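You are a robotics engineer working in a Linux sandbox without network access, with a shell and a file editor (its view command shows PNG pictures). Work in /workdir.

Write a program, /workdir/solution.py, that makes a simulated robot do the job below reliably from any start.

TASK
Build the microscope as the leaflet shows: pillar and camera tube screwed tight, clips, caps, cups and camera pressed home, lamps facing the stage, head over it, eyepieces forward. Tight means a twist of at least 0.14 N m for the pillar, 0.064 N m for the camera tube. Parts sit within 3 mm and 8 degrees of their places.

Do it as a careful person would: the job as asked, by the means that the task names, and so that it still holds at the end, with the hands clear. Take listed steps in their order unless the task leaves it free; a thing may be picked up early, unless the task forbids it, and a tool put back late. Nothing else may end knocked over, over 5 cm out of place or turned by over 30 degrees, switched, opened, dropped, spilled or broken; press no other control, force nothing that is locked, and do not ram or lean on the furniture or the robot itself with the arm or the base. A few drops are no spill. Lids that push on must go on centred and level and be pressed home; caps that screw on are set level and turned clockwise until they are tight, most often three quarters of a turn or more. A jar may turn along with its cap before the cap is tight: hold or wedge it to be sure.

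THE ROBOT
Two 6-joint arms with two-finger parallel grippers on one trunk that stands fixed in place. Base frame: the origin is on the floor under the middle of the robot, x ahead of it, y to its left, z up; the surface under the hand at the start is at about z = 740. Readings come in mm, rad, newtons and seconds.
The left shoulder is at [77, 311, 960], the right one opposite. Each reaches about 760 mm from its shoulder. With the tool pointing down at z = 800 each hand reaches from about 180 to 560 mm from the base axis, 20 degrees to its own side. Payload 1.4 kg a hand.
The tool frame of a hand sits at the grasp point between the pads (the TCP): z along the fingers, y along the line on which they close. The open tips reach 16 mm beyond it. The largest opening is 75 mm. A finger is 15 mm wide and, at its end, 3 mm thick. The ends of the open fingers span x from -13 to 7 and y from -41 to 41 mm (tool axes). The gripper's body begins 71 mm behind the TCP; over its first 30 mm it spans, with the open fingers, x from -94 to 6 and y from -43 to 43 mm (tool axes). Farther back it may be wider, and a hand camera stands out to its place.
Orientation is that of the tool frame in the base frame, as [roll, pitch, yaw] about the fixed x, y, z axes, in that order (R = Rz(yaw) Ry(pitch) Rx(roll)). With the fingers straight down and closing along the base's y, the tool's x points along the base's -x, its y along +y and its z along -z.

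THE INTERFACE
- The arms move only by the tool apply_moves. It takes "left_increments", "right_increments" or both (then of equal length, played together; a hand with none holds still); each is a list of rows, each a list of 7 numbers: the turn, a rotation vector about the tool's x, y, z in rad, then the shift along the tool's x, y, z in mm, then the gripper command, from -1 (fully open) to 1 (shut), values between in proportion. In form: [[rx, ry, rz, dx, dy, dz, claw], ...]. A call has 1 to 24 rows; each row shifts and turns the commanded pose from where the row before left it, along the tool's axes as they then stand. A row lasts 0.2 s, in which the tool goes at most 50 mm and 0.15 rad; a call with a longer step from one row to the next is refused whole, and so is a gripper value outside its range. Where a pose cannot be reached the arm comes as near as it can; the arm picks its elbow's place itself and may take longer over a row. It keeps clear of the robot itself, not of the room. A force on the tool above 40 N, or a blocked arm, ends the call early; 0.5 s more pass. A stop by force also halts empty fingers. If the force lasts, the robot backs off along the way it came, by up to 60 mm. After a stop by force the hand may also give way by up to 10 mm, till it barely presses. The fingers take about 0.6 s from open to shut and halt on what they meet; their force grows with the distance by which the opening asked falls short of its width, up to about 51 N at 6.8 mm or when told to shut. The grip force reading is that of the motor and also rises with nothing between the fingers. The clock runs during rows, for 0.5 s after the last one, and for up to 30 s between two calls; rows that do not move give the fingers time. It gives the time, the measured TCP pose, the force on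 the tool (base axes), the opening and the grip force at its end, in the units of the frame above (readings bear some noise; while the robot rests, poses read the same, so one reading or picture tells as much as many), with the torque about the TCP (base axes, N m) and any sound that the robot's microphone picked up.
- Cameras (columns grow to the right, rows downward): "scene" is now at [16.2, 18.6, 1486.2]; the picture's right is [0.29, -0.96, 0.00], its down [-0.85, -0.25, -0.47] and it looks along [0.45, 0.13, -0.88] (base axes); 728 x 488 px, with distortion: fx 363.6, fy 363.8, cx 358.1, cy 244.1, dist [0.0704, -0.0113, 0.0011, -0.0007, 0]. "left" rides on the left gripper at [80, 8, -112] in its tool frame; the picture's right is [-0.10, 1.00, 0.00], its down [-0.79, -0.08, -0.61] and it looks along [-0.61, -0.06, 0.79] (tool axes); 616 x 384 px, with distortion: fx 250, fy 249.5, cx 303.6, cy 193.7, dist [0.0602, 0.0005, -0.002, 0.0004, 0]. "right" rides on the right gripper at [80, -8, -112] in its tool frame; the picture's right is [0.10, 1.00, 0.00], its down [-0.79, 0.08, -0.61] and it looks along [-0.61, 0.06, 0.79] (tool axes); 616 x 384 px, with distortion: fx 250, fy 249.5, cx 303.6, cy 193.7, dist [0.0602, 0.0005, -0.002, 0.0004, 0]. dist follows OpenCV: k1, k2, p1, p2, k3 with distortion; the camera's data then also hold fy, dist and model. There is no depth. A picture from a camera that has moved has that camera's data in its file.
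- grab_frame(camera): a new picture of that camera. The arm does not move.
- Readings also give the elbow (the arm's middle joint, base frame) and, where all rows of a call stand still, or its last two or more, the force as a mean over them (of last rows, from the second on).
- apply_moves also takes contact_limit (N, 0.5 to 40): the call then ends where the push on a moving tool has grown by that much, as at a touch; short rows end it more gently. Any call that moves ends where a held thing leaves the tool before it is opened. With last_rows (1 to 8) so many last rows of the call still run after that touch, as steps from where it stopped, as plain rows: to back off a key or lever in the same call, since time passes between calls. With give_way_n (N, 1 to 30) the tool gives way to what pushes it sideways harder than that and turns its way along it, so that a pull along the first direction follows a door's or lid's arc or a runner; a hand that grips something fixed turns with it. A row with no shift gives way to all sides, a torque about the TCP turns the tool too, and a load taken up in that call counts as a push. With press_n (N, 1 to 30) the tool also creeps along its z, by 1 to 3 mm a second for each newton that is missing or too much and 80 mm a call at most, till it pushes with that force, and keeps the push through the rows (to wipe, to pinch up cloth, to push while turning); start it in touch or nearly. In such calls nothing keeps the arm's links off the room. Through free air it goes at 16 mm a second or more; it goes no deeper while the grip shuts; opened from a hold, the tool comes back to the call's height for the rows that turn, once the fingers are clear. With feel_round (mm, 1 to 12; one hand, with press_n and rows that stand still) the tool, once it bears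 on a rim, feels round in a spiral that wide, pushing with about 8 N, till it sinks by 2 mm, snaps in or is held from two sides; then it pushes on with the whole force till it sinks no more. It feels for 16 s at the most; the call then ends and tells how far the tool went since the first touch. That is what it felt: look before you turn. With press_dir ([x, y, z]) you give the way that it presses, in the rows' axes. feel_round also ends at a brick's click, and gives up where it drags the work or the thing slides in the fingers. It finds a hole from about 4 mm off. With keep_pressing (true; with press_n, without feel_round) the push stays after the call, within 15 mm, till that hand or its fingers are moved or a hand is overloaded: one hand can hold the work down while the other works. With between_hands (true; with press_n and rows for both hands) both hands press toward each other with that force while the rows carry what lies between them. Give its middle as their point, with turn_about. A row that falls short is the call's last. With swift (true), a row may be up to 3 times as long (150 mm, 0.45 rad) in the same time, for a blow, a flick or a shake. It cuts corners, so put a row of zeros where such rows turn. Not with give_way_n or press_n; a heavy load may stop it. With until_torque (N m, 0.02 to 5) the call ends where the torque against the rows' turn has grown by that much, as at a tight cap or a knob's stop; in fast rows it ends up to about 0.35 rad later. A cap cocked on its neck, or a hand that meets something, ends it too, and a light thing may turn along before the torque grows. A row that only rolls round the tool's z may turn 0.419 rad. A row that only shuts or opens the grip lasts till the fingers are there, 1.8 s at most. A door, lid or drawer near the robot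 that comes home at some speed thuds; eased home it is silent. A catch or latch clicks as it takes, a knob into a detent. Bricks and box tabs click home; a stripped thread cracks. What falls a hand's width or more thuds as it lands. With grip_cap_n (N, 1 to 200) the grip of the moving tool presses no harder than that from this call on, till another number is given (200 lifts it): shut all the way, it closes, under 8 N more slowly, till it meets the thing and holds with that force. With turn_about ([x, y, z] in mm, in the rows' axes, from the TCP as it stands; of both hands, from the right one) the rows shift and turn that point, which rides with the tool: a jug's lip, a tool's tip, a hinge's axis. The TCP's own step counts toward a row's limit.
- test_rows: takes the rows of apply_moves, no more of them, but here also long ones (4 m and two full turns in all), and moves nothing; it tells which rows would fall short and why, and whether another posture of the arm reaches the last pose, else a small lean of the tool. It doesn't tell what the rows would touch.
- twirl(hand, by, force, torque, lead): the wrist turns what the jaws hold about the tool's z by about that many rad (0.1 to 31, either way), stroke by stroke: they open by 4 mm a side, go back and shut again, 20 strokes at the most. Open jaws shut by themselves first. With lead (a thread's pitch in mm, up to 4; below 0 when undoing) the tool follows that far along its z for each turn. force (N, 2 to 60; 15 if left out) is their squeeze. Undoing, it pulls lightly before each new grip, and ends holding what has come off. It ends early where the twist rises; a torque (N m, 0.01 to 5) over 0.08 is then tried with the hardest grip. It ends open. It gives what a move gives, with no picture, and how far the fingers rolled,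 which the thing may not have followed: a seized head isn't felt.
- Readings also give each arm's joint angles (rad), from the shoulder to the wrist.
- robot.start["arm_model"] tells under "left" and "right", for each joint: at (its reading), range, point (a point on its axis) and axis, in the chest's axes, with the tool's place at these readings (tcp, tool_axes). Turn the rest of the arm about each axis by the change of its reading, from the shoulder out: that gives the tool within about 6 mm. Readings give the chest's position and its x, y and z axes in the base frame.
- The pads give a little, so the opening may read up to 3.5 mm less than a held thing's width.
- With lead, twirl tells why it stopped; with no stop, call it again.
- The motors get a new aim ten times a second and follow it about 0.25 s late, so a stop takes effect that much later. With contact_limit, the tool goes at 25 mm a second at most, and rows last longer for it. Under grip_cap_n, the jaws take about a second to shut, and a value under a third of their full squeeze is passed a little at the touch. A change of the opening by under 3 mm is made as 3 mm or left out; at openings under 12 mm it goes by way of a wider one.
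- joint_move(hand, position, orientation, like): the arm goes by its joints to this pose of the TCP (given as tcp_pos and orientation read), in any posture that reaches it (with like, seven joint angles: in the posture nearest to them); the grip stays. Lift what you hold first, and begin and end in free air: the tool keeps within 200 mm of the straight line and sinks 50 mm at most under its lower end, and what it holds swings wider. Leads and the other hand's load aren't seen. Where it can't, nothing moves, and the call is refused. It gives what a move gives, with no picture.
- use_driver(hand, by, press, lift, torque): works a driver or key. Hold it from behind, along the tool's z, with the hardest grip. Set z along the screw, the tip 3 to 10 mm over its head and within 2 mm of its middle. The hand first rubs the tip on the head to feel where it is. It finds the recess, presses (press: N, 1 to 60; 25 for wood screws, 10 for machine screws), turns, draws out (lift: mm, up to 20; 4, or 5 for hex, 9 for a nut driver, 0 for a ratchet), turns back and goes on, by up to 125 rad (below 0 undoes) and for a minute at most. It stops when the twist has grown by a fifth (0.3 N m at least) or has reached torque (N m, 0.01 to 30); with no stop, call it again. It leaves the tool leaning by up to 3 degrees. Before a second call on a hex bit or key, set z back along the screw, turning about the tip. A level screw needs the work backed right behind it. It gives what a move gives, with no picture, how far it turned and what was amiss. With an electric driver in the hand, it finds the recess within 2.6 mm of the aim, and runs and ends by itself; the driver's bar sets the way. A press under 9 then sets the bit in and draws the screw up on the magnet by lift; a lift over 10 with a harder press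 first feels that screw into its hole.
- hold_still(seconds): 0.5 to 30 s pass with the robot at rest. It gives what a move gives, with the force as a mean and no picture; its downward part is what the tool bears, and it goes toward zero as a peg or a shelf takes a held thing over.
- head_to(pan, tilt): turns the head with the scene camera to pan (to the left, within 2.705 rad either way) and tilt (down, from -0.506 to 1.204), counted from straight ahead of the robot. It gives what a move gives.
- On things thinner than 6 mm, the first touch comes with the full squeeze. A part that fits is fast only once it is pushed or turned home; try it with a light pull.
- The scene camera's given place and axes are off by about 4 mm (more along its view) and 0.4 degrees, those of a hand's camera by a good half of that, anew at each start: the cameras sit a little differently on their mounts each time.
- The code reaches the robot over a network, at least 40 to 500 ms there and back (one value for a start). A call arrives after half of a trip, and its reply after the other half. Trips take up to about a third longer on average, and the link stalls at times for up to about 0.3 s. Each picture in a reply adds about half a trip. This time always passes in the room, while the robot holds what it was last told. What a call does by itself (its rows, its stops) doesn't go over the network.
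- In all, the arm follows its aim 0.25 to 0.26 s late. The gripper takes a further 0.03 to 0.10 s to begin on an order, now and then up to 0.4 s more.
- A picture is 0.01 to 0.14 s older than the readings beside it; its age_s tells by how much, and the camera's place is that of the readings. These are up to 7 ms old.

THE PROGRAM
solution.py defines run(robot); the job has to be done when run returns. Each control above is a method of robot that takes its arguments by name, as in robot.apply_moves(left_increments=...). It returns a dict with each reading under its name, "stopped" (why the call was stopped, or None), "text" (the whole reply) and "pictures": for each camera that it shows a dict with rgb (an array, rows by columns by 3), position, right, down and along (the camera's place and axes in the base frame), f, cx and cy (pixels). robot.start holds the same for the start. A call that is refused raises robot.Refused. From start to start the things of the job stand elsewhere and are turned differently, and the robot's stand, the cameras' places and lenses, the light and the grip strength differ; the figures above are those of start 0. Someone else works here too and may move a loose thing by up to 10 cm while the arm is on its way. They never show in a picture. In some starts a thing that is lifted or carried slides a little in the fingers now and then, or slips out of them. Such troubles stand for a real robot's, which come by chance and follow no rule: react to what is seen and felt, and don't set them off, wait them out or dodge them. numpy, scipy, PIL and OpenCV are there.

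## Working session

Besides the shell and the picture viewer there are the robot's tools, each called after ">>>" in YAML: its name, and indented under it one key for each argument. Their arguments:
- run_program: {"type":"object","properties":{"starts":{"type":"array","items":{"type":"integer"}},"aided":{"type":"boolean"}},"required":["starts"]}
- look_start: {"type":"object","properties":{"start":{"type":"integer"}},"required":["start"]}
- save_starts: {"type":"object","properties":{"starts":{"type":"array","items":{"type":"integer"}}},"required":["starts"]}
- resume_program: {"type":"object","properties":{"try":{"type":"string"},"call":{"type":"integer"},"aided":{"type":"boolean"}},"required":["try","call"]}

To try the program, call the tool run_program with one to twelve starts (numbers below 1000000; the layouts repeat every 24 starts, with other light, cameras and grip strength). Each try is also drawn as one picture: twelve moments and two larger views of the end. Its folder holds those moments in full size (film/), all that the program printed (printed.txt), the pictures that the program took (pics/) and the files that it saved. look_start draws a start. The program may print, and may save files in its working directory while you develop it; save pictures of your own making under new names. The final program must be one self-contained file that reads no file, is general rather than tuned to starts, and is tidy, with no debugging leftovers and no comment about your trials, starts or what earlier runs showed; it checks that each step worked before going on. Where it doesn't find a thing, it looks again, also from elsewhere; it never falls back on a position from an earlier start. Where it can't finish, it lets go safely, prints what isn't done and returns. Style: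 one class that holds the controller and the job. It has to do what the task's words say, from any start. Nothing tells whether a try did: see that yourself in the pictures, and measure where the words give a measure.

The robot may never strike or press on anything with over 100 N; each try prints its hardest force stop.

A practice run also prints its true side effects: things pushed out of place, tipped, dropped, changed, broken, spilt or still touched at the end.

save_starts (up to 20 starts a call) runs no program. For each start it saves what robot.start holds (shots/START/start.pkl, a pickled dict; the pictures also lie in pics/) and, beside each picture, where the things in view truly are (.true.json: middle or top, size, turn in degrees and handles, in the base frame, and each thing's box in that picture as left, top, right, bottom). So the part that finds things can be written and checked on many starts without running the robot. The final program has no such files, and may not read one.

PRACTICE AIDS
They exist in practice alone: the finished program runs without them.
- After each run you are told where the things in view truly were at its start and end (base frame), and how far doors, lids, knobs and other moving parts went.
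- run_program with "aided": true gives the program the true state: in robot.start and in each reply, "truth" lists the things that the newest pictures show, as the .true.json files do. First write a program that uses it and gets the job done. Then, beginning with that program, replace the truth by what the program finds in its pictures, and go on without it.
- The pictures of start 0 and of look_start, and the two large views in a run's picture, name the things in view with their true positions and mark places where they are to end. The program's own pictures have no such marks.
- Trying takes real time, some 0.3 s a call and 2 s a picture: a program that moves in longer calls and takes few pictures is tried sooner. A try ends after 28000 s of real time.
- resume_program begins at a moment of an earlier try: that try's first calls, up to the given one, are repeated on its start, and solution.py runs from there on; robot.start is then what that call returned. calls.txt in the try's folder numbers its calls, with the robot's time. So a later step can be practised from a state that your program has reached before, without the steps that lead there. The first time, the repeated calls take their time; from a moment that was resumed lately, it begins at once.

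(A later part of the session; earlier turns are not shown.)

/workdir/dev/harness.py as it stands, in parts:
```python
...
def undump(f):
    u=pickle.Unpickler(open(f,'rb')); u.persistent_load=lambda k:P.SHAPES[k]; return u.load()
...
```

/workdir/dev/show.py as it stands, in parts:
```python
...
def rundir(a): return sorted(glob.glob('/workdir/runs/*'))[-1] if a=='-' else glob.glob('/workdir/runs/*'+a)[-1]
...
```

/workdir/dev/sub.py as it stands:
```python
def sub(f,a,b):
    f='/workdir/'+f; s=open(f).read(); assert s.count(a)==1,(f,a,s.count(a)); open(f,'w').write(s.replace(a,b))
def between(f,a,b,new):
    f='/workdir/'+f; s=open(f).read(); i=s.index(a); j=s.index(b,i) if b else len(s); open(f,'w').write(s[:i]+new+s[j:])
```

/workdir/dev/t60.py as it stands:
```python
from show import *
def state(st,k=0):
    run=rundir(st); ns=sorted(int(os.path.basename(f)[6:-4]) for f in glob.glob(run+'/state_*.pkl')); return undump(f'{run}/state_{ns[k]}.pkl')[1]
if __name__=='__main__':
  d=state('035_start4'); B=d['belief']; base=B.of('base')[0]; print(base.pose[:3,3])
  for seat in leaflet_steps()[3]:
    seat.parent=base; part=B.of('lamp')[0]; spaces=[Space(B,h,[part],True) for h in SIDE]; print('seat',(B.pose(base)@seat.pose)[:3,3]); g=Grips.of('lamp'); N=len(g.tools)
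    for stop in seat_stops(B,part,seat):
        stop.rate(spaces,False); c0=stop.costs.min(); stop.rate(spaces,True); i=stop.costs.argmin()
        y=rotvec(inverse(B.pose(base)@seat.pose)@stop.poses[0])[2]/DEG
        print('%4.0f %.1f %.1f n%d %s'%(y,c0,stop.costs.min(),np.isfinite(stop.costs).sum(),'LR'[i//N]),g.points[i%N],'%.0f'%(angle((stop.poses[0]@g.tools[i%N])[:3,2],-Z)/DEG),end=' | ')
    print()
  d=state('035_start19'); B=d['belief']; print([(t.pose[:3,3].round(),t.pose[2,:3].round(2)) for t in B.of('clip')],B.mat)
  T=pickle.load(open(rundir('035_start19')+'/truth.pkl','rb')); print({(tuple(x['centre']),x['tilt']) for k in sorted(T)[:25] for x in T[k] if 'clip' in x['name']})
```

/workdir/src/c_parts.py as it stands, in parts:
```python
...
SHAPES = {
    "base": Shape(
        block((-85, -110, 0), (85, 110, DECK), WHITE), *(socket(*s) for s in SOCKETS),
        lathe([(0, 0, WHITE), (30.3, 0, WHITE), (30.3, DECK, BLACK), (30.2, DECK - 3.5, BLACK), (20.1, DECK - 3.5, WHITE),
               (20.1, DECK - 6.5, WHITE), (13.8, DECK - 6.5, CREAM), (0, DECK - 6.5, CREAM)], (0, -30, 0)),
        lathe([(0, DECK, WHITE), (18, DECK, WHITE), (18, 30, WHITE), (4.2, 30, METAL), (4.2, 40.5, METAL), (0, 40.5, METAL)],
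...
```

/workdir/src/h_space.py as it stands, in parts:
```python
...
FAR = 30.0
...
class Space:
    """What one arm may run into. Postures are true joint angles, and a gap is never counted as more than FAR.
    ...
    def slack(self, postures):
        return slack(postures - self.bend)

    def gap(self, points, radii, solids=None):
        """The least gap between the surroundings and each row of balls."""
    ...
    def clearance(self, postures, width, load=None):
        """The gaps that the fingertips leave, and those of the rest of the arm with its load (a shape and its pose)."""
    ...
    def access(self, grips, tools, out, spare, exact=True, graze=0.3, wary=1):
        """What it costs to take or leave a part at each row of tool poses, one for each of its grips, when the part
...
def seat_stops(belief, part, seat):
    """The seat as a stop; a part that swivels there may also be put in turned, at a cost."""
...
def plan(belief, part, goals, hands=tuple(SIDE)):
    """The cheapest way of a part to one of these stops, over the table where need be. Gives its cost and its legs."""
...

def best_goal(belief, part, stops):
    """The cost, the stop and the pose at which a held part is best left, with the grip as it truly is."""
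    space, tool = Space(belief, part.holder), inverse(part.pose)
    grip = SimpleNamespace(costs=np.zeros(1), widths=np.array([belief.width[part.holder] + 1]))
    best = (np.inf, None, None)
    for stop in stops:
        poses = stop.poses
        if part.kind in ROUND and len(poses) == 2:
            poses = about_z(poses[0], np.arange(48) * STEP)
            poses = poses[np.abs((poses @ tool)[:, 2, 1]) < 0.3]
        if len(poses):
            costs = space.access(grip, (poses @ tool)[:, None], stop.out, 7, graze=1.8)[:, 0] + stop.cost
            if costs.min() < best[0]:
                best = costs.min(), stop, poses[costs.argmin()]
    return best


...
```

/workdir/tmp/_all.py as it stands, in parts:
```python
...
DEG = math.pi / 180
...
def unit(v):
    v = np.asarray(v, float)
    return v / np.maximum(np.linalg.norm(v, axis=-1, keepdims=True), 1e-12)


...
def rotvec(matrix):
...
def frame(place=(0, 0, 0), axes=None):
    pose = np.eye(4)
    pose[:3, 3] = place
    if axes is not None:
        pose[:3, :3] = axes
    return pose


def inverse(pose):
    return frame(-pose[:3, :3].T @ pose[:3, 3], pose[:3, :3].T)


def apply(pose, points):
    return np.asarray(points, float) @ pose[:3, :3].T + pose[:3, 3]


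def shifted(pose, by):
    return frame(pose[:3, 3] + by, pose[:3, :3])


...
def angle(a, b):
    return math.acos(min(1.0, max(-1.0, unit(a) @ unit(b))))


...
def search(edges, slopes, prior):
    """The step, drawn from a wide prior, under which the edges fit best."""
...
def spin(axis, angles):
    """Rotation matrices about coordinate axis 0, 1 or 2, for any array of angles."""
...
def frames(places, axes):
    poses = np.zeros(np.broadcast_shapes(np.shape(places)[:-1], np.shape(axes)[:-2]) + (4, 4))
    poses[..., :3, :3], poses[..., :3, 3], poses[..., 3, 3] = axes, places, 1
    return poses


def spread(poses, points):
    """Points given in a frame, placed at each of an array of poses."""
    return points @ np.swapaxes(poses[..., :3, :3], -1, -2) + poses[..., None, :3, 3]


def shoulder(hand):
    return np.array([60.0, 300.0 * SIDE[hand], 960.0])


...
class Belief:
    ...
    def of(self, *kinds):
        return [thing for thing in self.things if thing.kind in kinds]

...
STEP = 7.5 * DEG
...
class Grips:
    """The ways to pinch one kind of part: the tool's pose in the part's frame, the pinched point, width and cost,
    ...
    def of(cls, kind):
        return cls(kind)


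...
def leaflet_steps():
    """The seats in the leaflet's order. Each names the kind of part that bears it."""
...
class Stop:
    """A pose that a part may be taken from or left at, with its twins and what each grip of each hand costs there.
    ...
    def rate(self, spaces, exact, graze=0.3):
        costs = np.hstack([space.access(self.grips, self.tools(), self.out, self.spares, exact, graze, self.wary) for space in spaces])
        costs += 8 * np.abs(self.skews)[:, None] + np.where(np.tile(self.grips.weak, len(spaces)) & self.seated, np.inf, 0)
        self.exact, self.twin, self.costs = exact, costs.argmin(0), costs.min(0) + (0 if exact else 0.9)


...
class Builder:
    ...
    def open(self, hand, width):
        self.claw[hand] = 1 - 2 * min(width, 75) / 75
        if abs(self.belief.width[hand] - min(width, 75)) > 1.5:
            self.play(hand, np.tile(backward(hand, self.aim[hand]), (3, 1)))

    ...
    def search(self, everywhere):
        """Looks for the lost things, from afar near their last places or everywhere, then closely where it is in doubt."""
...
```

```bash
cd /workdir; cat src/f_belief.py | sed -n 1,247p; cat dev/harness.py
```

```text
# ---------------------------------------------------------------- what is known of the arms and the things

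OFFSET, FLEX, LASH, PLAY, FOOT, MOUNT = (slice(i, i + 6) for i in range(0, 36, 6))
PLAY_SPREAD = np.array([0.8, 0.9, 1.2, 2, 2, 2]) * 1e-3
ARM_ERRORS = np.concatenate([np.zeros(6), [0, 0.8, 0.3, 7.4, 9, 0], [-1.5, -0.5, -0.1, -0.5, 0, -1], np.zeros(18)]) * 1e-3
ARM_SPREAD = np.concatenate([[0.02, 0.02, 0.02, 0.05, 0.03, 0.04], [0, 0.001, 0.002, 0.005, 0.007, 0], np.full(6, 0.001),
                             PLAY_SPREAD, [14, 10, 8, 0.004, 0.006, 0.004], [1.8, 1.8, 2.5, 0.004, 0.004, 0.004]])
SCENE_SPREAD = np.array([4, 4, 7, 0.008, 0.008, 0.008])
FIRST = {"left": 0, "right": 36, "scene": 72, "things": 78}
KIT = ["leaflet", "base", "wide tray", "small tray", "head", "arm", "pillar", "sleeve", "camera", "plate", "filter",
       "tube", "eyepiece", "eyepiece", "cup", "cup", "cap", "lamp", "lamp", "clip", "clip"]
NOWHERE = frame([-1e4, 0, -1e4])


def both(axes):
    return np.kron(np.eye(2), axes[:3, :3])


def doubt(shift, turn):
    """The covariance of a step with these deviations in mm and degrees, one number or three for each."""
    return np.diag(np.concatenate([np.broadcast_to(shift, 3), np.broadcast_to(turn, 3) * DEG]) ** 2)


class Thing:
    """A part or a fixture. Its pose counts from its holder: the room (None), a hand's name or another thing."""

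    def __init__(self, kind):
        self.kind, self.shape, self.pose, self.holder = kind, SHAPES[kind], NOWHERE, None
        self.seat, self.pinched, self.last, self.clues, self.sure, self.turns = None, None, None, [], False, 0.0

    @property
    def lost(self):
        return self.holder is None and self.pose[2, 3] < 0


class Belief:
    """One Kalman filter over the errors of the arms and the cameras and the poses of all things."""

    def __init__(self):
        self.things, self.errors = [Thing(kind) for kind in KIT], np.concatenate([ARM_ERRORS, ARM_ERRORS, np.zeros(6)])
        self.covariance = np.diag(np.concatenate([ARM_SPREAD, ARM_SPREAD, SCENE_SPREAD, np.zeros(6 * len(KIT))]) ** 2)
        self.read, self.width, self.mounts, self.greens, self.mat, self.floor = {}, {}, {}, {}, None, TABLE
        self.failed = []
        self.way, self.push = ({hand: np.zeros(6) for hand in SIDE} for _ in range(2))

    def span(self, owner, part=slice(0, 6)):
        first = FIRST[owner] if isinstance(owner, str) else FIRST["things"] + 6 * self.things.index(owner)
        return slice(first + part.start, first + part.stop)

    def take_reading(self, hand, joints, width):
        """An arm's play changes as it moves, so what was learnt of it fades."""
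        kept = math.exp(-np.linalg.norm(joints - self.read.get(hand, joints)) / 0.35)
        span = self.span(hand, PLAY)
        self.errors[span] *= kept
        self.covariance[span] *= kept
        self.covariance[:, span] *= kept
        self.covariance[span, span] += (1 - kept ** 2) * np.diag(PLAY_SPREAD ** 2)
        self.way[hand] = np.clip(self.way[hand] + (joints - self.read.get(hand, joints)) / 0.0015, -1, 1)
        self.read[hand], self.width[hand] = joints, width

    def distrust(self, name, share=1 / 3):
        """Allows that a camera stands off its known place; a hand's only for as long as its arm stays near this posture."""
        span, spread_ = (self.span(name, PLAY), ARM_SPREAD[OFFSET]) if name in SIDE else (self.span(name), SCENE_SPREAD)
        self.covariance[span, span] += np.diag(share * spread_) ** 2

    def arms(self):
        return {hand: (self.read[hand], self.width[hand], self.way[hand], self.push[hand]) for hand in SIDE}

    def recall(self, arms):
        """Takes the arms to be as they were at another time."""
        for hand, (read, width, way, push) in arms.items():
            self.take_reading(hand, read, width)
            self.way[hand], self.push[hand] = way, push

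    def state(self):
        return self.errors.copy(), self.covariance.copy(), [thing.pose for thing in self.things], self.arms()

    def restore(self, state):
        self.recall(state[3])
        self.errors, self.covariance = state[0].copy(), state[1].copy()
        for thing, pose in zip(self.things, state[2]):
            thing.pose = pose

    def of(self, *kinds):
        return [thing for thing in self.things if thing.kind in kinds]

    def held(self, hand):
        return next((thing for thing in self.things if thing.holder == hand), None)

    def torques(self, hand, read):
        """What weighs on an arm's joints: itself, its load and the push that it gives."""
        return burden(hand, read, *self.load(hand)) - self.push[hand]

    def load(self, hand):
        """The weight that a hand carries and where it acts, in the tool's frame."""
        part = self.held(hand)
        return (WEIGHTS.get(part.kind, 0), apply(part.pose, part.shape.centre)) if part else ()

    def bend(self, hand, read):
        """What has to be added to an arm's readings to get its true joint angles."""
        offset, flex, lash, play = (self.errors[self.span(hand, part)] for part in (OFFSET, FLEX, LASH, PLAY))
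        return offset + flex * self.torques(hand, read) + lash * self.way[hand] + play

    def posture(self, hand):
        return self.read[hand] + self.bend(hand, self.read[hand])

    def foot(self, hand):
        """Takes an arm's nominal frame to the room's."""
        return nudged(frame(shoulder(hand)), self.errors[self.span(hand, FOOT)]) @ frame(-shoulder(hand))

    def locate(self, owner):
        """The pose of a hand's tool or of a thing, and its step for a step of each of the filter's unknowns."""
        slopes = np.zeros((6, len(self.covariance)))
        if owner is None:
            return np.eye(4), slopes
        if isinstance(owner, str):
            joints, foot = self.posture(owner), self.foot(owner)
            pose, moves = foot @ forward(owner, joints), both(foot) @ jacobian(owner, joints)
            slopes[:, self.span(owner, OFFSET)] = slopes[:, self.span(owner, PLAY)] = moves
            slopes[:, self.span(owner, FLEX)] = moves * self.torques(owner, self.read[owner])
            slopes[:, self.span(owner, LASH)] = moves * self.way[owner]
            slopes[:, self.span(owner, FOOT)] = lever(pose[:3, 3] - shoulder(owner))
            return pose, slopes
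        holder, slopes = self.locate(owner.holder)
        pose = holder @ owner.pose
        slopes = lever(pose[:3, 3] - holder[:3, 3]) @ slopes
        slopes[:, self.span(owner)] += both(pose)
        return pose, slopes

    def pose(self, owner):
        if owner is None:
            return np.eye(4)
        if isinstance(owner, str):
            return self.foot(owner) @ forward(owner, self.posture(owner))
        return self.pose(owner.holder) @ owner.pose

    def camera(self, name, picture):
        if name == "scene":
            pose, slopes, span = picture.read, np.zeros((6, len(self.covariance))), self.span(name)
        else:
            tool, slopes = self.locate(name)
            mount = self.mounts.setdefault(name, inverse(forward(name, self.read[name])) @ picture.read)
            pose, span = tool @ mount, self.span(name, MOUNT)
            slopes = lever(pose[:3, 3] - tool[:3, 3]) @ slopes
        slopes[:, span] += both(pose)
        return pose @ nudged(np.eye(4), self.errors[span]), slopes

    def place(self, thing, pose, covariance=np.zeros((6, 6))):
        """Sets a thing down in the room; the covariance is that of a step of its middle, in the room's axes."""
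        thing.holder = None
        self.pin(thing, pose, 0)
        self.loosen(thing, covariance)

    def loosen(self, thing, covariance, step=np.zeros(6)):
        """Allows that a thing has moved against its holder; counted as a step of its middle in the room's axes."""
        own = lever(-thing.shape.middle) @ both(self.pose(thing)).T
        self.covariance[self.span(thing), self.span(thing)] += own @ covariance @ own.T
        thing.pose = thing.pose @ nudged(np.eye(4), own @ step)

    def in_grip(self, part, shift, turn, roll=0):
        """The covariance of a step of a held part's middle, for deviations at the pinched point in the tool's axes.

        A part that is held by a thin round stem may also roll about it."""
        pose, on_stem = self.pose(part), part.kind in ("clip", "lamp") and np.hypot(*part.pinched[:2]) < 1
        moves = lever(pose[:3, :3] @ (part.shape.middle - part.pinched))
        slides, rolls = moves @ both(self.pose(part.holder)), moves[:, 3:] @ pose[:3, 2] * roll * DEG * on_stem
        return slides @ doubt(shift, turn) @ slides.T + np.outer(rolls, rolls)

    def pin(self, thing, pose, covariance):
        """Sets a thing's pose against its holder afresh; the covariance is that of a step in its own frame."""
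        span, thing.pose = self.span(thing), pose
        self.covariance[span] = self.covariance[:, span] = 0
        self.covariance[span, span] = covariance

    def hand_over(self, thing, holder):
        """From now on a thing rides with another holder."""
        (pose, slopes), (base, base_slopes), span = self.locate(thing), self.locate(holder), self.span(thing)
        change = np.eye(len(self.covariance))
        change[span] = both(pose).T @ (slopes - lever(pose[:3, 3] - base[:3, 3]) @ base_slopes)
        self.covariance = change @ self.covariance @ change.T
        thing.holder, thing.pose = holder, inverse(base) @ pose

    def update(self, slopes, information, gradient, floor):
        """Takes in evidence on the step that slopes stand for, which is never better than floor."""
        shared = self.covariance @ slopes.T
        gain = shared @ np.linalg.inv(np.eye(len(slopes)) + information @ (slopes @ shared + floor))
        change = gain @ gradient
        self.covariance -= gain @ information @ shared.T
        self.covariance = (self.covariance + self.covariance.T) / 2
        self.errors += change[:FIRST["things"]]
        for thing in self.things:
            thing.pose = thing.pose @ nudged(np.eye(4), change[self.span(thing)])

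    def constrain(self, slopes, wanted, deviation):
        """Takes in that the steps which slopes stand for have these values."""
        information = np.diag(1 / np.broadcast_to(deviation, len(slopes)) ** 2)
        self.update(slopes, information, information @ wanted, 0)

    def between(self, thing, other, point):
        """The slopes of a thing's step against another thing or a hand, taken at a point of the room."""
        (a, slopes), (b, other_slopes) = self.locate(thing), self.locate(other)
        return lever(point - a[:3, 3]) @ slopes - lever(point - b[:3, 3]) @ other_slopes

    def scene(self, *hands):
        """The shapes and poses of all things, then of the four fingers, then of the rest of the robot."""
        fingers, rest = [], [(TRUNK, np.eye(4))]
        for hand in hands or SIDE:
            tool, joints = self.pose(hand), apply(self.foot(hand), skeleton(hand, self.posture(hand))[1])
            fingers += [(FINGERS[way], tool @ frame(way * self.width[hand] / 2 * Y)) for way in (1, -1)]
            rest += [(link, frame(a, rot(swing(Z, b - a)))) for link, a, b in zip(LINKS, joints[1:], joints[2:])]
            rest.append((GRIPPER, tool))
        return [(thing.shape, self.pose(thing)) for thing in self.things] + fingers + rest

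    def observe(self, name, picture, thing, least=0.42, extra=None):
        """Fits a thing, or with thing = 0 or 1 a finger of the camera's hand, and learns from it if it fits.

        Gives the share of its edges that were found, or None if it is out of sight. With extra, the thing may have
        moved by a step of that covariance, and nothing is learnt: the share comes with their number and the step."""
        scene, (camera, camera_slopes) = self.scene(), self.camera(name, picture)
        if isinstance(thing, Thing):
            index, (pose, slopes) = self.things.index(thing), self.locate(thing)
        else:
            index, (tool, slopes) = len(self.things) + 2 * list(SIDE).index(name) + thing, self.locate(name)
            pose = scene[index][1]
            slopes = lever(pose[:3, 3] - tool[:3, 3]) @ slopes
        shape = scene[index][0]
        slopes = slopes - lever(pose[:3, 3] - camera[:3, 3]) @ camera_slopes
        sight = apply(pose, shape.middle) - camera[:3, 3]
        blur = 0.2 + 0.12 * np.linalg.norm(sight) / picture.lens[0, 0]
        floor = doubt(blur, blur / shape.radius / DEG)
        floor[:3, :3] += np.outer(sight, sight) * (blur / shape.radius) ** 2
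        to_origin = lever(-pose[:3, :3] @ shape.middle)
        floor = to_origin @ floor @ to_origin.T
        prior = slopes @ self.covariance @ slopes.T + floor + (0 if extra is None else to_origin @ extra @ to_origin.T)
        fit = align(picture, camera, scene, index, prior)
        if fit is None:
            return None
        step, information, gradient, share, count = fit
        if extra is not None:
            return share, count, lever(pose[:3, :3] @ shape.middle) @ step
        if step @ np.linalg.solve(prior, step) > 40:
            return 0.0
        if share > least:
            self.update(slopes, information, gradient, floor)
        return share


import sys,os,glob,json,pickle,time,importlib.util,traceback
os.environ['OMP_NUM_THREADS']=os.environ['OPENBLAS_NUM_THREADS']='1'
import numpy as np, cv2
cv2.setNumThreads(1)
def load():
    src=''.join(open(f).read() for f in sorted(glob.glob('/workdir/src/[a-z]_*.py')))
    open('prog.py','w').write(src); spec=importlib.util.spec_from_file_location('prog',os.path.abspath('prog.py')); m=importlib.util.module_from_spec(spec); sys.modules['prog']=m; spec.loader.exec_module(m); return m
sys.path.insert(0,'/workdir/dev'); P=load(); np.set_printoptions(precision=1,suppress=True,linewidth=220)
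class Tap:
    def __init__(s,robot): s.r=robot; s.n=0; s.start=robot.start; s.Refused=robot.Refused; s.sounds=[]; s.truth=None
    def __getattr__(s,k):
        f=getattr(s.r,k)
        def g(**kw):
            s.n+=1; r=f(**kw)
            for l in r['text'].split('\n'):
                if any(w in l.lower() for w in('sound','click','thud','crack','hear')): s.sounds.append(l); LOG.write('   SOUND %d %s %s\n'%(s.n,l,r.get('heard')))
            if r.get('truth'): s.truth=r['truth']
            if 'reach' in r['text']: LOG.write('   REACH %d %s\n'%(s.n,[l for l in r['text'].split('\n') if 'reach' in l]))
            if r.get('stopped'): LOG.write('   STOP %d %s\n'%(s.n,r['stopped']))
            return r
        return g
LOG=open('log.txt','w',buffering=1); JL=open('joints.txt','w',buffering=1); os.makedirs('seen',exist_ok=True)
def fmt(w):
    if isinstance(w,np.ndarray) and w.shape==(6,): return '[%.1f %.1f %.1f|%.1f %.1f %.1f]'%(*w[:3],*np.degrees(w[3:]))
    if isinstance(w,(float,np.floating)): return '%.2f'%w
    if isinstance(w,(list,tuple)): return '('+' '.join(map(fmt,w))+')'
    return str(w)
SH={id(v):k for k,v in P.SHAPES.items()}
def dump(obj,f):
    p=pickle.Pickler(open(f,'wb')); p.persistent_id=lambda o:SH.get(id(o)) if isinstance(o,P.Shape) else None; p.dump(obj)
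def undump(f):
    u=pickle.Unpickler(open(f,'rb')); u.persistent_load=lambda k:P.SHAPES[k]; return u.load()
class Dev(P.Builder):
    def note(s,*w): LOG.write('%d '%s.robot.n+' '.join(map(fmt,w))+s.err+'\n'); s.err=''
    err=''
    def spy(s,hand):
        if not AIDED: return ''
        if not s.robot.truth: s.robot.grab_frame(camera=hand)
        return [(x['name'][-6:],x['centre'][2],x['yaw']) for x in s.things() if x['name'] in('pillar','camera tube','microscope head','focus arm') and x['centre'][2]>840]
    def spy_on(s,part):
        if s.robot.truth: s.against(part)
        return ''
    def things(s): T=s.robot.truth or []; return T['things'] if isinstance(T,dict) else T
    def look(s,name,*a,**k):
        s.robot.truth=None; n=s.robot.n+1
        try: return super().look(name,*a,**k)
        finally:
            p=s.view.picture
            if a and s.robot.truth: s.against(a[-1] if a[-1].holder is not None or a[0].holder is None else a[0])
            dump((s.view.name,p.rgb,p.lens,p.distortion,p.read,s.belief),'seen/%d.pkl'%n)
            if AIDED: TRUTH[n]=s.things()
    def miss(s,t,T):
        B=s.belief; m=P.apply(B.pose(t),t.shape.middle); c=[x for x in T if NAMES.get(x['name'])==t.kind]
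        if not c: return None
        x=min(c,key=lambda x:np.linalg.norm(m-x['centre'])); return m-x['centre'],x
    def against(s,t):
        B=s.belief; T=s.things(); e,b=s.miss(t,T),s.miss(t.seat.parent if t.seat else B.things[1],T)
        if e: s.err=' ~%s t%.0f/%s y%s z%s'%((e[0]-(b[0] if b else 0)).round(1),P.angle(B.pose(t)[:3,2],P.Z)/P.DEG,e[1]['tilt'],e[1]['yaw'],e[1]['centre'][2])
    def search(s,everywhere):
        s.note('SEARCH',everywhere,[t.kind for t in s.belief.things if t.lost]); n=s.robot.n; lost=[t for t in s.belief.things if t.lost]; super().search(everywhere)
        T=[x for k,v in TRUTH.items() if k>n for x in v]; b=s.miss(s.belief.things[1],T); out=[]
        for t in lost:
            e=None if t.lost else s.miss(t,T)
            if t.lost or (e and np.linalg.norm(e[0]-(b[0] if b else 0))>7): out.append(t.kind+(' LOST' if t.lost else str(e[0].round())))
        import resource; s.note('SEARCHED',out,'MB',resource.getrusage(0).ru_maxrss//1024); s.save('search')
    def play(s,hand,aims,**k):
        try: super().play(hand,aims,**k)
        finally:
            r=s.belief.read[hand]; JL.write('%d %s lag %s fr %s tcp %s w %.1f f %s\n'%(s.robot.n,hand[0],((P.backward(hand,s.aim[hand])-r-s.lead(hand,r))*1e3).round(),(s.friction(hand,r)*1e3).round(),s.belief.pose(hand)[:3,3],s.belief.width[hand],np.array(s.reply[hand+'_wrist_force'])))
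        if time.time()>T0+s.limit*60 or os.path.getsize('/workdir/tmp/crashes')>=s.crashes: raise SystemExit
    limit=999; crashes=7
    def recover(s):
        try: super().recover()
        except s.setbacks as e: s.note('TROUBLE in recovery',e); raise
    def abandon(s,h): s.note('TROUBLE ABANDON',h); super().abandon(h)
    def save(s,tag):
        dump((s.robot.n,{k:v for k,v in s.__dict__.items() if k not in('robot','view','reply','setbacks')}),'state_%d.pkl'%s.robot.n); pickle.dump(TRUTH,open('truth.pkl','wb'))
        s.note('== SAVED',tag,'clock %.0f cpu %.0f real %.0f'%(s.reply['clock'],time.process_time(),time.time()-T0))
    def restore(s,f):
        s.robot.n,d=undump(f); s.__dict__.update(d); s.drift={h:20 for h in P.SIDE}; s.take(s.robot.start)
    def achieve(s,seat):
        if seat.kind in s.skip and seat.part is None: return None
        n=s.robot.n
        try: why=super().achieve(seat)
        except Exception:
            LOG.write('CRASH '+traceback.format_exc()); why='crash'; open('/workdir/tmp/crashes','a').write('x')
            seat.flaw='crash'
            try: s.recover()
            except Exception: LOG.write('CRASH '+traceback.format_exc())
        if s.robot.n>n or why: s.note('== FAILED' if why else '== DONE',seat.kind,why or ''); s.save(seat.kind)
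        return why
    def build(s):
        s.survey()
        for step in s.steps:
            for i,seat in enumerate(step):
                bearers=[t for t in s.belief.of(seat.on) if t.seat or seat.on=='base']
                if not bearers: continue
                seat.parent=bearers[i%len(bearers)]; s.achieve(seat)
                if seat.part is None and seat.kind in('pillar','sleeve','arm','head'): return
            if step[0].kind=='tube': s.achieve(seat.parent.seat)
        s.square_up()
    skip=()
TRUTH={}; T0=time.time(); AIDED=False
NAMES={'microscope base':'base','blue filter':'filter','stage plate':'plate','spot lamp':'lamp','spacer sleeve':'sleeve','focus arm':'arm','microscope head':'head','eyepiece':'eyepiece','stage clip':'clip','pillar':'pillar','pillar cap':'cap','camera tube':'tube','microscope camera':'camera','eye cup':'cup'}
```

```bash
cd /workdir/runs; for d in 03[3-9]_start* 04*_start*; do for n in $(grep -h "SOUND" $d/log.txt 2>/dev/null| awk '{print $2}' | sort -un); do [ -f $d/seen/$n.pkl ] && echo $d $n $(grep "SOUND $n" $d/log.txt); done; done | head; grep -h SOUND 044*/log.txt | awk '{$1="";$2="";print}' | sort | uniq -c; cat ../dev/mock.py; cat ../dev/sol_mech.py ../dev/cfg.py; cat ../dev/build.py
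```

```text
      3   heard: pop pop
     71   heard: snap snap
"mock.py RUN state: runs the job from a saved state in a perfect kinematic world (smoke test of code paths)"
from show import *
import traceback
run=rundir(sys.argv[1]); n,d=undump(f'{run}/state_{sys.argv[2]}.pkl')
start=pickle.load(open('/workdir/shots/0/start.pkl','rb'))
class Mock:
    class Refused(Exception): pass
    def __init__(s,reads): s.start=dict(start); s.q=dict(reads); s.w={h:75. for h in SIDE}; s.n=0; s.start=s.reply()
    def reply(s):
        r=dict(start); r.update(stopped=None,text=''); s.n+=1
        for h in SIDE:
            q=s.q[h]*np.where([1,0,0,0,1,1],-SIDE[h],1); T=forward(h,s.q[h])
            r[h+'_joint angles']=[q[0],q[1],0,q[2],q[3],q[4]+math.pi/2,q[5]]; r[h+'_tcp_pos']=T[:3,3]; r[h+'_orientation']=Rotation.from_matrix(T[:3,:3]).as_euler('xyz'); r[h+'_width']=s.w[h]
            r[h+'_wrist_torque']=np.zeros(3); r[h+'_wrist_force']=np.zeros(3)
        return r
    def apply_moves(s,**k):
        for h in SIDE:
            if h+'_increments' in k:
                T=b.aim[h]
                for row in k[h+'_increments']: T=T@frame(row[3:6],rot(np.array(row[:3])))
                q=backward(h,T); lag=q-b.lead(h,q)-b.belief.push[h]*(1/STIFFNESS+b.belief.errors[b.belief.span(h,FLEX)])-s.q[h]; f=b.friction(h,q); s.q[h]=s.q[h]+lag-np.clip(lag,-f,f)
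                s.w[h]=(1-row[6])*37.5 if row[6]<1 else (s.want if 'grip_cap_n' in k else s.w[h])
        return s.reply()
    def joint_move(s,**k): return s.reply()
    def grab_frame(s,camera):
        p=dict(start['pictures'][camera])
        if camera in SIDE:
            C=forward(camera,s.q[camera])@inverse(tool_pose(start,camera))@Picture(p).read; p.update(position=C[:3,3],right=C[:3,0],down=C[:3,1],along=C[:3,2])
        return {'pictures':{camera:p}}
Belief.observe=lambda s,name,pic,thing,least=0,extra=None: 0.8 if extra is None else (0.8,50,np.zeros(6))
class M(Builder):
    def note(s,*w):
        if w[0] in os.environ.get('SAY','TROUBLE,TROUBLE in recovery,plan,stroke,inspected,bedded,room').split(','): print(s.robot.n,*w,flush=True)
    def spy(s,*a): return ''
    spy_on=spy
    def survey(s): pass
    def push(s,*a): super().push(*a); return 0
    def is_in(s,*a): super().is_in(*a); return True
    def twist(s,*a): return -1
    def grasp(s,part,leg,squeeze=None): s.robot.want=leg.width-1; return super().grasp(part,leg,squeeze)
    def press(s,seat,push): push(np.array([3.,3])); s.snapped=seat.fast=True
b=M(Mock(d['belief'].read)); b.__dict__.update({k:v for k,v in d.items() if k in('belief','steps','gripped')}); b.take(b.robot.start); b.aim={h:forward(h,b.belief.read[h]) for h in SIDE}
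for st in b.steps:
    for seat in st: seat.flaw='x'
if len(sys.argv)>3: exec(sys.argv[3])
t0=time.time(); b.work(); print('calls',b.robot.n,'cpu',time.time()-t0)
exec(open('/workdir/dev/harness.py').read())
def run(robot):
    global AIDED
    AIDED='truth' in robot.start; b=Dev(Tap(robot)); cfg={}; exec(open('/workdir/dev/cfg.py').read(),cfg)
    b.limit=cfg.get('LIMIT',999); S=int(os.getcwd().split('start')[-1].split('_')[0])
    if cfg.get('STATE'): b.restore(glob.glob('/workdir/runs/'+cfg['STATE'])[0]); b.survey=lambda:None
    try:
        if 'before' in cfg: cfg['before'](b,P,np,S)
        b.work(); b.note('== END')
    except SystemExit: b.note('== TIME UP')
    except Exception: LOG.write('CRASH '+traceback.format_exc())
LIMIT=105
"build.py: writes /workdir/dev/final.py, the tidy program"
import glob,re,ast
src=''.join(open(f).read() for f in sorted(glob.glob('/workdir/src/[a-z]_*.py')))
src=src.replace('    def note(self, *words):\n        pass\n\n','')
src=''.join(l for l in src.splitlines(True) if not re.match(r'\s*(views and )?self\.note\(',l) and 'TRACE' not in l)
for a,b in (('merit = find(belief, views','find(belief, views'),('share = self.review(hand, part, *others','self.review(hand, part, *others'),
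  ('shares = [self.fit(part, None, view) for view in views]','for view in views:\n            self.fit(part, None, view)'),('        leg, share = found\n        self.grasp(part, leg, squeeze)','        self.grasp(part, found[0], squeeze)'),('    return merit\n\n\ndef lacks','\n\ndef lacks')):
    assert a in src,a; src=src.replace(a,b)
src=re.sub(r'\n{4,}','\n\n\n',src).rstrip()+'\n'
src=src.replace('\n\ndef run(robot)','\n\n\ndef run(robot)').replace('\n\n\n\ndef run','\n\n\ndef run')
open('/workdir/dev/final.py','w').write(src); tree=ast.parse(src)
for f in ast.walk(tree):
    if isinstance(f,ast.FunctionDef):
        names=[n for n in ast.walk(f) if isinstance(n,ast.Name)]
        un={n.id for n in names if isinstance(n.ctx,ast.Store)}|{a.arg for a in f.args.args}
        un-={n.id for n in names if isinstance(n.ctx,ast.Load)}|{'_','self'}
        if un: print('unused in',f.name,un)
words=re.findall(r'\w+',src)
for f in ast.walk(tree):
    n=f.name if isinstance(f,(ast.FunctionDef,ast.ClassDef)) else f.id if isinstance(f,ast.Name) and f.id.isupper() else f.attr if isinstance(f,ast.Attribute) and isinstance(f.ctx,ast.Store) else None
    if n and words.count(n)<2 and n not in('run','__init__'): print('unused',n)
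print(len(src.splitlines()),'lines; longest',max(map(len,src.splitlines())), 'spy' in src, 'note' in src)
```

```bash
cd /workdir/dev; cat lib.py | head -20; python - <<'EOF'
from sub import *
sub('src/h_space.py','''def best_goal(belief, part, stops):''','''def best_drag(belief, part, leg):
    """The step over the mat that best brings a far part toward the shoulder of a leg's hand, or None."""
    pose, space = belief.pose(part), Space(belief, leg.hand, [part], True)
    inward = (shoulder(leg.hand) - pose[:3, 3]) * [1, 1, 0]
    steps = (spin(2, np.arange(-4, 5) * 2 * STEP) @ unit(inward))[:, None] * np.arange(0, 151, 10)[:, None]
    poses = frames(pose[:3, 3] + steps, pose[:3, :3])
    postures = space.postures(np.array([poses @ leg.take, poses @ leg.take @ frame(-35 * Z)]))
    room = np.minimum(*space.clearance(postures, leg.width + leg.spare)).min(0)
    space.floor -= FAR
    room = np.minimum(room, space.gap(spread(poses, part.shape.sparse), 0).min(-1))
    free = np.logical_and.accumulate((room > np.minimum(room[:, :1] - 1, 12)) & (space.slack(postures).min(0) > 0.02), 1)
    gains = np.minimum(steps @ unit(inward), np.linalg.norm(inward) - 540)
    merit = np.where(free & (gains > 30), gains + 1.5 * room - 0.2 * np.linalg.norm(steps, axis=-1), -np.inf)
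    return steps[np.unravel_index(merit.argmax(), merit.shape)] if np.isfinite(merit.max()) else None


def best_goal(belief, part, stops):''')
EOF
cat > t70.py <<'EOF'
from t60 import *
import re
for st in sys.argv[1:]:
    run=rundir(st); log=open(run+'/log.txt').read(); m=re.search(r'^(\d+) == SAVED cap',log,re.M)
    if not m: print(st,'no state'); continue
    d=undump(f'{run}/state_{m.group(1)}.pkl')[1]; B=d['belief']; B.failed=[]; part=B.of('head')[0]; seat=leaflet_steps()[8][0]; seat.parent=B.of('arm')[0]
    print(st,'head',part.pose[:3,3].round(),'base',B.of('base')[0].pose[:3,3].round())
    for i in range(3):
        t0=time.time(); cost,legs=plan(B,part,seat_stops(B,part,seat))
        step=best_drag(B,part,legs[0]) if legs else None
        print('   %.1f'%cost,[(l.hand,l.width,l.point.round().tolist(),round(angle((B.pose(part)@l.take)[:3,2],-Z)/DEG)) for l in legs],step,'%.1fs'%(time.time()-t0))
        if step is None or legs[0].width>45: break
        part.pose=shifted(part.pose,step)
EOF
python t70.py 044_start148 044_start149 044_start154 044_start159 044_start155 044_start163 036_start16 036_start6 036_start7 035_start19 036_start0 036_start12 036_start13 036_start17 036_start18 035_start23
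```

```text
import glob,pickle,json,sys,time
_src=''.join(open(f).read() for f in sorted(glob.glob('/workdir/src/[a-z]_*.py')))
open('/workdir/tmp/_all.py','w').write(_src)
exec(compile(_src,'/workdir/tmp/_all.py','exec'))
np.set_printoptions(precision=2,suppress=True,linewidth=200)
from mont import mont
def overlay(pic,camera,scene,idx=None,zoom=3,box=None,flip=True,size=None,alledges=False):
    pts=[]
    for i in (range(len(scene)) if idx is None else idx):
        if alledges:
            sh,po=scene[i]; seen=inverse(camera)@po; p,_,ex=sh.outline(inverse(seen)[:3,3]); p=apply(seen,p[ex]); p=p[p[:,2]>15]
            if len(p):
                far=np.linalg.norm(p,axis=1); p=p[cast(scene,camera,p/far[:,None])[0]>far-1.2]; pts+=[(u,(0,255,255)) for u in pic.project(p)]
            continue
        e=Edges(pic,camera,scene,i)
        if e.count:
            e.measure(3)
            t,w=e.match(np.zeros(e.count),0.9)
            pts+=[(u,(0,255,0) if k>0.5*w0 else (0,0,255)) for u,k,w0 in zip(e.pixels,w,e.weight)]
    if box=='auto':
044_start148 head [ 465. -311.  773.] base [658.  10. 740.]
   7.5 [('right', np.float64(36.0), [37.0, -38.0, 42.0], 67)] None 3.3s
044_start149 head [ 802. -167.  773.] base [600. 158. 740.]
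   11.1 [('right', np.float64(36.0), [37.0, -39.0, 42.0], 75)] [-38.2  -32.26   0.  ] 0.9s
   9.5 [('right', np.float64(36.0), [37.0, -39.0, 42.0], 75)] None 1.0s
044_start154 head [ 646. -157.  773.] base [520.   8. 740.]
   17.3 [('right', np.float64(30.0), [-28.0, -50.0, 72.0], 58)] [-76.78  22.48   0.  ] 1.3s
   8.7 [('right', np.float64(36.0), [-37.0, -39.0, 42.0], 67)] None 0.8s
044_start159 head [ 657. -305.  773.] base [528. 136. 740.]
   8.6 [('right', np.float64(36.0), [-37.0, -39.0, 42.0], 75)] [-57.82  16.01   0.  ] 0.7s
   5.9 [('right', np.float64(56.0), [-0.0, -3.0, 46.0], 23), ('left', np.float64(56.0), [-0.0, -9.0, 44.0], 15)] None 1.3s
044_start155 head [ 666. -136.  775.] base [533.  58. 740.]
   10.2 [('right', np.float64(56.0), [-0.0, 4.0, 37.0], 66), ('right', np.float64(56.0), [0.0, -9.0, 44.0], 28)] None 1.1s
044_start163 head [672. -72. 775.] base [454. 129. 740.]
   12.4 [('right', np.float64(56.0), [-0.0, 18.0, 48.0], 59), ('left', np.float64(56.0), [-0.0, -9.0, 44.0], 61)] [ -24.95 -147.91    0.  ] 1.9s
036_start16 head [ 741. -160.  777.] base [540.  63. 740.]
   14.2 [('right', np.float64(61.5), [0.0, -0.0, 17.0], 58), ('left', np.float64(36.0), [-37.0, -39.0, 42.0], 24)] [-52.34 -46.48   0.  ] 1.6s
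036_start6 head [ 714. -289.  775.] base [537.  41. 740.]
   8.7 [('right', np.float64(56.0), [-0.0, 4.0, 37.0], 58), ('right', np.float64(56.0), [0.0, -9.0, 44.0], 6)] [-104.27 -107.83    0.  ] 1.3s
036_start7 head [ 627. -221.  775.] base [493. -14. 740.]
   10.8 [('right', np.float64(61.5), [0.0, 0.0, 17.0], 19)] None 1.3s
035_start19 head [662. -69. 775.] base [444. 132. 740.]
   12.4 [('right', np.float64(56.0), [0.0, 18.0, 48.0], 58), ('left', np.float64(56.0), [-0.0, -9.0, 44.0], 62)] [ -23.56 -148.14    0.  ] 2.3s
036_start0 head [463. 331. 773.] base [456. 134. 740.]
   4.1 [('left', np.float64(56.0), [0.0, -9.0, 44.0], 59)] None 0.4s
036_start12 head [ 396. -104.  773.] base [478. 106. 740.]
   1.6 [('right', np.float64(56.0), [-0.0, -3.0, 46.0], 38)] None 0.5s
036_start13 head [ 460. -204.  773.] base [603. 169. 740.]
   4.4 [('left', np.float64(56.0), [-0.0, -9.0, 44.0], 75)] [-65.11  25.7    0.  ] 0.5s
036_start17 head [401.  -3. 773.] base [511. 154. 740.]
   4.1 [('left', np.float64(56.0), [0.0, -9.0, 44.0], 60)] None 0.5s
036_start18 head [ 458. -154.  776.] base [549. 132. 740.]
   5.5 [('right', np.float64(56.0), [0.0, -3.0, 46.0], 60)] None 0.4s
035_start23 head [396. -35. 773.] base [487. 186. 740.]
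   4.3 [('left', np.float64(56.0), [-0.0, -3.0, 46.0], 37)] None 0.5s
```

```bash
cd /workdir/dev; sed -n 53,62p ../src/c_parts.py; cat > t71.py <<'EOF'
from t60 import *
import re
print('centre',SHAPES['head'].centre)
for st in sys.argv[1:]:
    run=rundir(st); log=open(run+'/log.txt').read(); m=re.search(r'^(\d+) == SAVED cap',log,re.M)
    d=undump(f'{run}/state_{m.group(1)}.pkl')[1]; B=d['belief']; B.failed=[]; part=B.of('head')[0]; seat=leaflet_steps()[8][0]; seat.parent=B.of('arm')[0]
    cost,legs=plan(B,part,seat_stops(B,part,seat)); l=legs[0]
    print(st,cost,l.width,'pinch in tool',apply(inverse(l.grip),l.point),'tool z in part',l.grip[:3,2],'com in tool',apply(inverse(l.grip),part.shape.centre), 'yaw',rotvec(part.pose)[2]/DEG)
    if st.endswith('149'):
        print([(t.kind,B.pose(t)[:3,3].round().tolist()) for t in B.things if t.holder is None],B.mat)
        g=Grips.of('head'); N=len(g.tools); p0=part.pose
        for far in (0,40,80,120,160):
            part.pose=shifted(p0,far*unit(np.array([-38,-32.,0])))
            s=Stop('head',part.pose[None],45*Z); s.rate([Space(B,h,[part],True) for h in SIDE],True,1.2)
            print(far,{w:round(s.costs[np.tile(g.widths==w,2)].min(),1) for w in set(g.widths.tolist())})
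        part.pose=p0
EOF
python t71.py 044_start148 044_start149 044_start159 035_start15 035_start5 036_start16 033_start4; S=600 python show.py 044_start149 1143
```

```text
    "head": Shape(
        lathe([(0, -33, BLACK), (20.5, -33, BLACK), (25, -23, BLACK), (25, 0, WHITE), (32, 0, WHITE), (32, 6, WHITE),
               (29.4, 11, BLACK), (29.4, 23, WHITE), (29.4, 27.4, WHITE), (0, 27.4, WHITE)]),
        block((-28, -26, 27.4), (28, 32, 61), WHITE, 3), block((-45, -56.5, 30), (45, -20.5, 56.5), WHITE, 3),
        lathe([(0, 61, METAL), (10, 61, METAL), (10, 67.5, METAL), (7.2, 67.5, BLACK), (0, 67.5, BLACK)], (0, 8, 0)),
        *(lathe([(r, z, BLACK) for r, z in ((0, -42), (15, -42), (15, 0), (12, 0), (12, -21), (0, -21))],
                (x, -56.4, 82.7), TUBE_AXIS) for x in (-28, 28))),
    "tube": Shape(lathe([(0, 10, BLACK), (10, 10, METAL), (10, 0, METAL), (15, 0, METAL), (15, 13.4, BLACK),
                         (15, 27.1, METAL), (15, 32.1, METAL), (14, 33.1, METAL), (10.2, 33.1, BLACK), (10.2, 39.3, BLACK),
                         (0, 39.3, BLACK)]), spacing=2),
centre [  0.39 -10.83  27.64]
044_start148 7.477270288608455 36.0 pinch in tool [ 2. -0. 11.] tool z in part [-0.92  0.   -0.38] com in tool [  1.25 -27.67  50.32] yaw -122.30458496110823
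044_start149 11.135424930069268 36.0 pinch in tool [ 2. -0. 11.] tool z in part [-0.97 -0.   -0.26] com in tool [  6.39 -27.67  50.08] yaw -111.97194833230354
[('leaflet', [757.0, 184.0, 740.0]), ('base', [600.0, 158.0, 740.0]), ('wide tray', [420.0, 492.0, 740.0]), ('small tray', [642.0, -171.0, 740.0]), ('head', [802.0, -167.0, 773.0]), ('camera', [551.0, -309.0, 740.0]), ('tube', [355.0, -148.0, 755.0]), ('eyepiece', [461.0, -37.0, 759.0]), ('eyepiece', [375.0, 212.0, 759.0]), ('cup', [449.0, -110.0, 740.0]), ('cup', [400.0, -286.0, 740.0])] [[ 296.61 -338.69]
 [ 996.55  635.49]]
0 {36.0: np.float64(inf), 50.0: np.float64(inf), 56.0: np.float64(inf), 61.5: np.float64(inf), 30.0: np.float64(7.6)}
40 {36.0: np.float64(inf), 50.0: np.float64(inf), 56.0: np.float64(inf), 61.5: np.float64(inf), 30.0: np.float64(7.5)}
80 {36.0: np.float64(inf), 50.0: np.float64(inf), 56.0: np.float64(inf), 61.5: np.float64(inf), 30.0: np.float64(7.4)}
120 {36.0: np.float64(inf), 50.0: np.float64(inf), 56.0: np.float64(6.4), 61.5: np.float64(inf), 30.0: np.float64(7.4)}
160 {36.0: np.float64(inf), 50.0: np.float64(inf), 56.0: np.float64(2.2), 61.5: np.float64(inf), 30.0: np.float64(7.3)}
044_start159 8.620860220054446 36.0 pinch in tool [ 2.  0. 11.] tool z in part [ 0.97  0.   -0.26] com in tool [ 6.19 27.67 50.83] yaw -26.34931302819489
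035_start15 8.616591417107319 36.0 pinch in tool [ 2.  0. 11.] tool z in part [ 0.97  0.   -0.26] com in tool [ 6.19 27.67 50.83] yaw -26.17178339407704
035_start5 11.024138197016853 36.0 pinch in tool [ 2. -0. 11.] tool z in part [-0.97  0.   -0.26] com in tool [  6.39 -27.67  50.08] yaw -111.94154318869096
036_start16 14.159055897995072 61.5 pinch in tool [ 2. -0. 11.] tool z in part [0.35 0.61 0.71] com in tool [-12.02  -5.75  12.03] yaw -49.36566273853707
033_start4 6.686877182979783 56.0 pinch in tool [-0. -0.  5.] tool z in part [ 0.    0.13 -0.99] com in tool [ 3.95 -0.39 20.98] yaw -121.87920094158616
```

View /workdir/tmp/m.png

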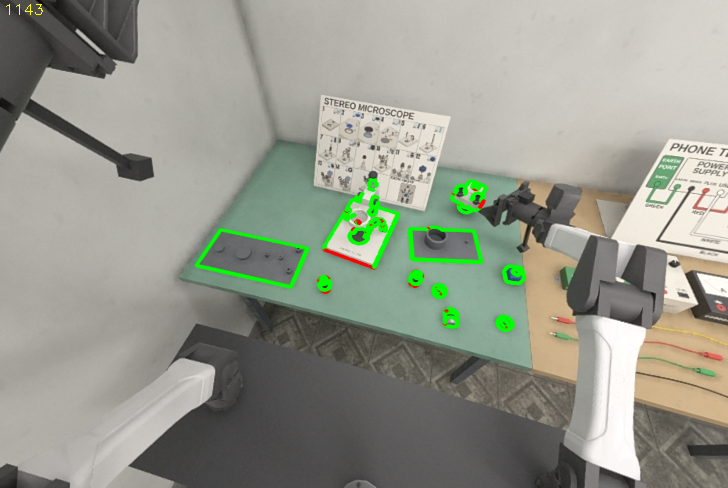

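```bash
cd /workdir/dev; python - <<'EOF'
from sub import *
between('src/h_space.py','def best_drag(belief, part, leg):','def best_goal(belief, part, stops):','''def best_drag(belief, part, leg):
    """The tool poses along which a leg's grip best slides a heavy part over the mat to where it can be taken firmly; or None."""
    pose, grips, space = belief.pose(part), Grips.of(part.kind), Space(belief, leg.hand, [part], True)
    start, inward = pose @ leg.take @ inverse(leg.grip), unit((shoulder(leg.hand) - pose[:3, 3]) * [1, 1, 0])
    way, far, yaw = np.mgrid[-75:76:15, 0:161:20, -45:46:15].reshape(3, -1, 1) * np.array([DEG, 1, DEG])[:, None, None]
    shares = np.linspace(0, 1, 9)
    poses = frames(start[:3, 3] + (far * shares)[..., None] * (spin(2, way) @ inward), spin(2, yaw * shares) @ start[:3, :3])
    postures = space.postures(np.concatenate([poses, poses[:, -1:] @ frame(-35 * leg.grip[:3, 2])], 1) @ leg.grip)
    kept = space.slack(postures).min(1) > 0.02
    poses, postures, effort = poses[kept], postures[kept], (far / 200 + np.abs(yaw))[kept, 0]
    if not kept.any():
        return None
    arm = np.minimum(*space.clearance(postures, leg.width + leg.spare))
    space.floor -= FAR
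    room = space.gap(spread(poses, part.shape.sparse), 0)
    free = np.flatnonzero((arm.min(1) > min(arm[0, 0] - 1, 8)) & (room.min((1, 2)) > min(room[0, 0].min() - 1, 10)))
    space.floor += FAR
    costs = space.access(grips, np.vstack([pose[None], poses[free, -1]])[:, None] @ grips.tools, 45 * Z, 14, False)
    costs = np.minimum((costs + 4 * (grips.widths < 50)).min(1), 30)
    gains = costs[0] - costs[1:] - effort[free] - 0.05 * (FAR - room[free, -1].min(1))
    return poses[free[gains.argmax()]] @ leg.grip if gains.max(initial=0) > 1.5 else None


''')
EOF
cat > t70.py <<'EOF'
from t60 import *
import re
for st in sys.argv[1:]:
    run=rundir(st); log=open(run+'/log.txt').read(); m=re.search(r'^(\d+) == SAVED cap',log,re.M)
    if not m: print(st,'no state'); continue
    d=undump(f'{run}/state_{m.group(1)}.pkl')[1]; B=d['belief']; B.failed=[]; part=B.of('head')[0]; seat=leaflet_steps()[8][0]; seat.parent=B.of('arm')[0]
    print(st,'base',B.of('base')[0].pose[:3,3].round())
    for i in range(4):
        t0=time.time(); cost,legs=plan(B,part,seat_stops(B,part,seat)); t1=time.time()
        weak=legs and (legs[0].width<50 or not np.allclose(legs[0].take,legs[0].grip))
        path=best_drag(B,part,legs[0]) if weak else None
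        print('  ',part.pose[:2,3].round(),round(rotvec(part.pose)[2]/DEG),'%.1f'%cost,[(l.hand,float(l.width),round(apply(inverse(l.grip),l.point)[2]),'skew'*(not np.allclose(l.take,l.grip)),round(angle((B.pose(part)@l.take)[:3,2],-Z)/DEG)) for l in legs],'%.1fs %.1fs'%(t1-t0,time.time()-t1))
        if path is None: break
        part.pose=path[-1]@inverse(legs[0].grip)
EOF
python t70.py 044_start148 044_start149 044_start154 044_start159 044_start155 044_start163 036_start16 036_start6 036_start7 035_start19 
```

```text
044_start148 base [658.  10. 740.]
   [ 465. -311.] -122 7.5 [('right', 36.0, 11, '', 67)] 3.8s 1.5s
044_start149 base [600. 158. 740.]
   [ 802. -167.] -112 11.1 [('right', 36.0, 11, 'skew', 75)] 1.0s 1.6s
   [ 789. -174.] -147 6.0 [('right', 36.0, 11, '', 75)] 0.3s 2.0s
044_start154 base [520.   8. 740.]
   [ 646. -157.] 20 17.3 [('right', 30.0, 5, '', 58)] 1.7s 4.2s
   [ 608. -146.] 50 6.4 [('right', 56.0, 5, '', 67)] 1.0s 0.0s
044_start159 base [528. 136. 740.]
   [ 657. -305.] -26 8.6 [('right', 36.0, 11, '', 75)] 1.0s 2.3s
   [ 570. -254.] -26 4.9 [('right', 56.0, 11, '', 15), ('left', 56.0, 11, '', 15)] 1.2s 0.0s
044_start155 base [533.  58. 740.]
   [ 666. -136.] 133 10.2 [('right', 56.0, 11, '', 66), ('right', 56.0, 11, '', 28)] 1.4s 0.0s
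044_start163 base [454. 129. 740.]
   [672. -72.] 50 12.4 [('right', 56.0, 11, 'skew', 59), ('left', 56.0, 5, '', 61)] 2.2s 6.0s
   [ 678. -202.] 68 4.8 [('right', 56.0, 11, '', 59), ('left', 56.0, 5, '', 61)] 1.6s 0.0s
036_start16 base [540.  63. 740.]
   [ 741. -160.] -49 14.2 [('right', 61.5, 11, '', 58), ('left', 36.0, 11, '', 24)] 2.0s 0.0s
036_start6 base [537.  41. 740.]
   [ 714. -289.] 74 8.7 [('right', 56.0, 11, '', 58), ('right', 56.0, 11, '', 6)] 1.6s 0.0s
036_start7 base [493. -14. 740.]
   [ 627. -221.] 25 10.8 [('right', 61.5, 11, '', 19)] 1.6s 0.0s
035_start19 base [444. 132. 740.]
   [662. -69.] 50 12.4 [('right', 56.0, 11, 'skew', 58), ('left', 56.0, 5, '', 62)] 2.5s 4.8s
   [ 667. -180.] 68 4.7 [('right', 56.0, 11, '', 58), ('left', 56.0, 5, '', 62)] 1.5s 0.0s
```

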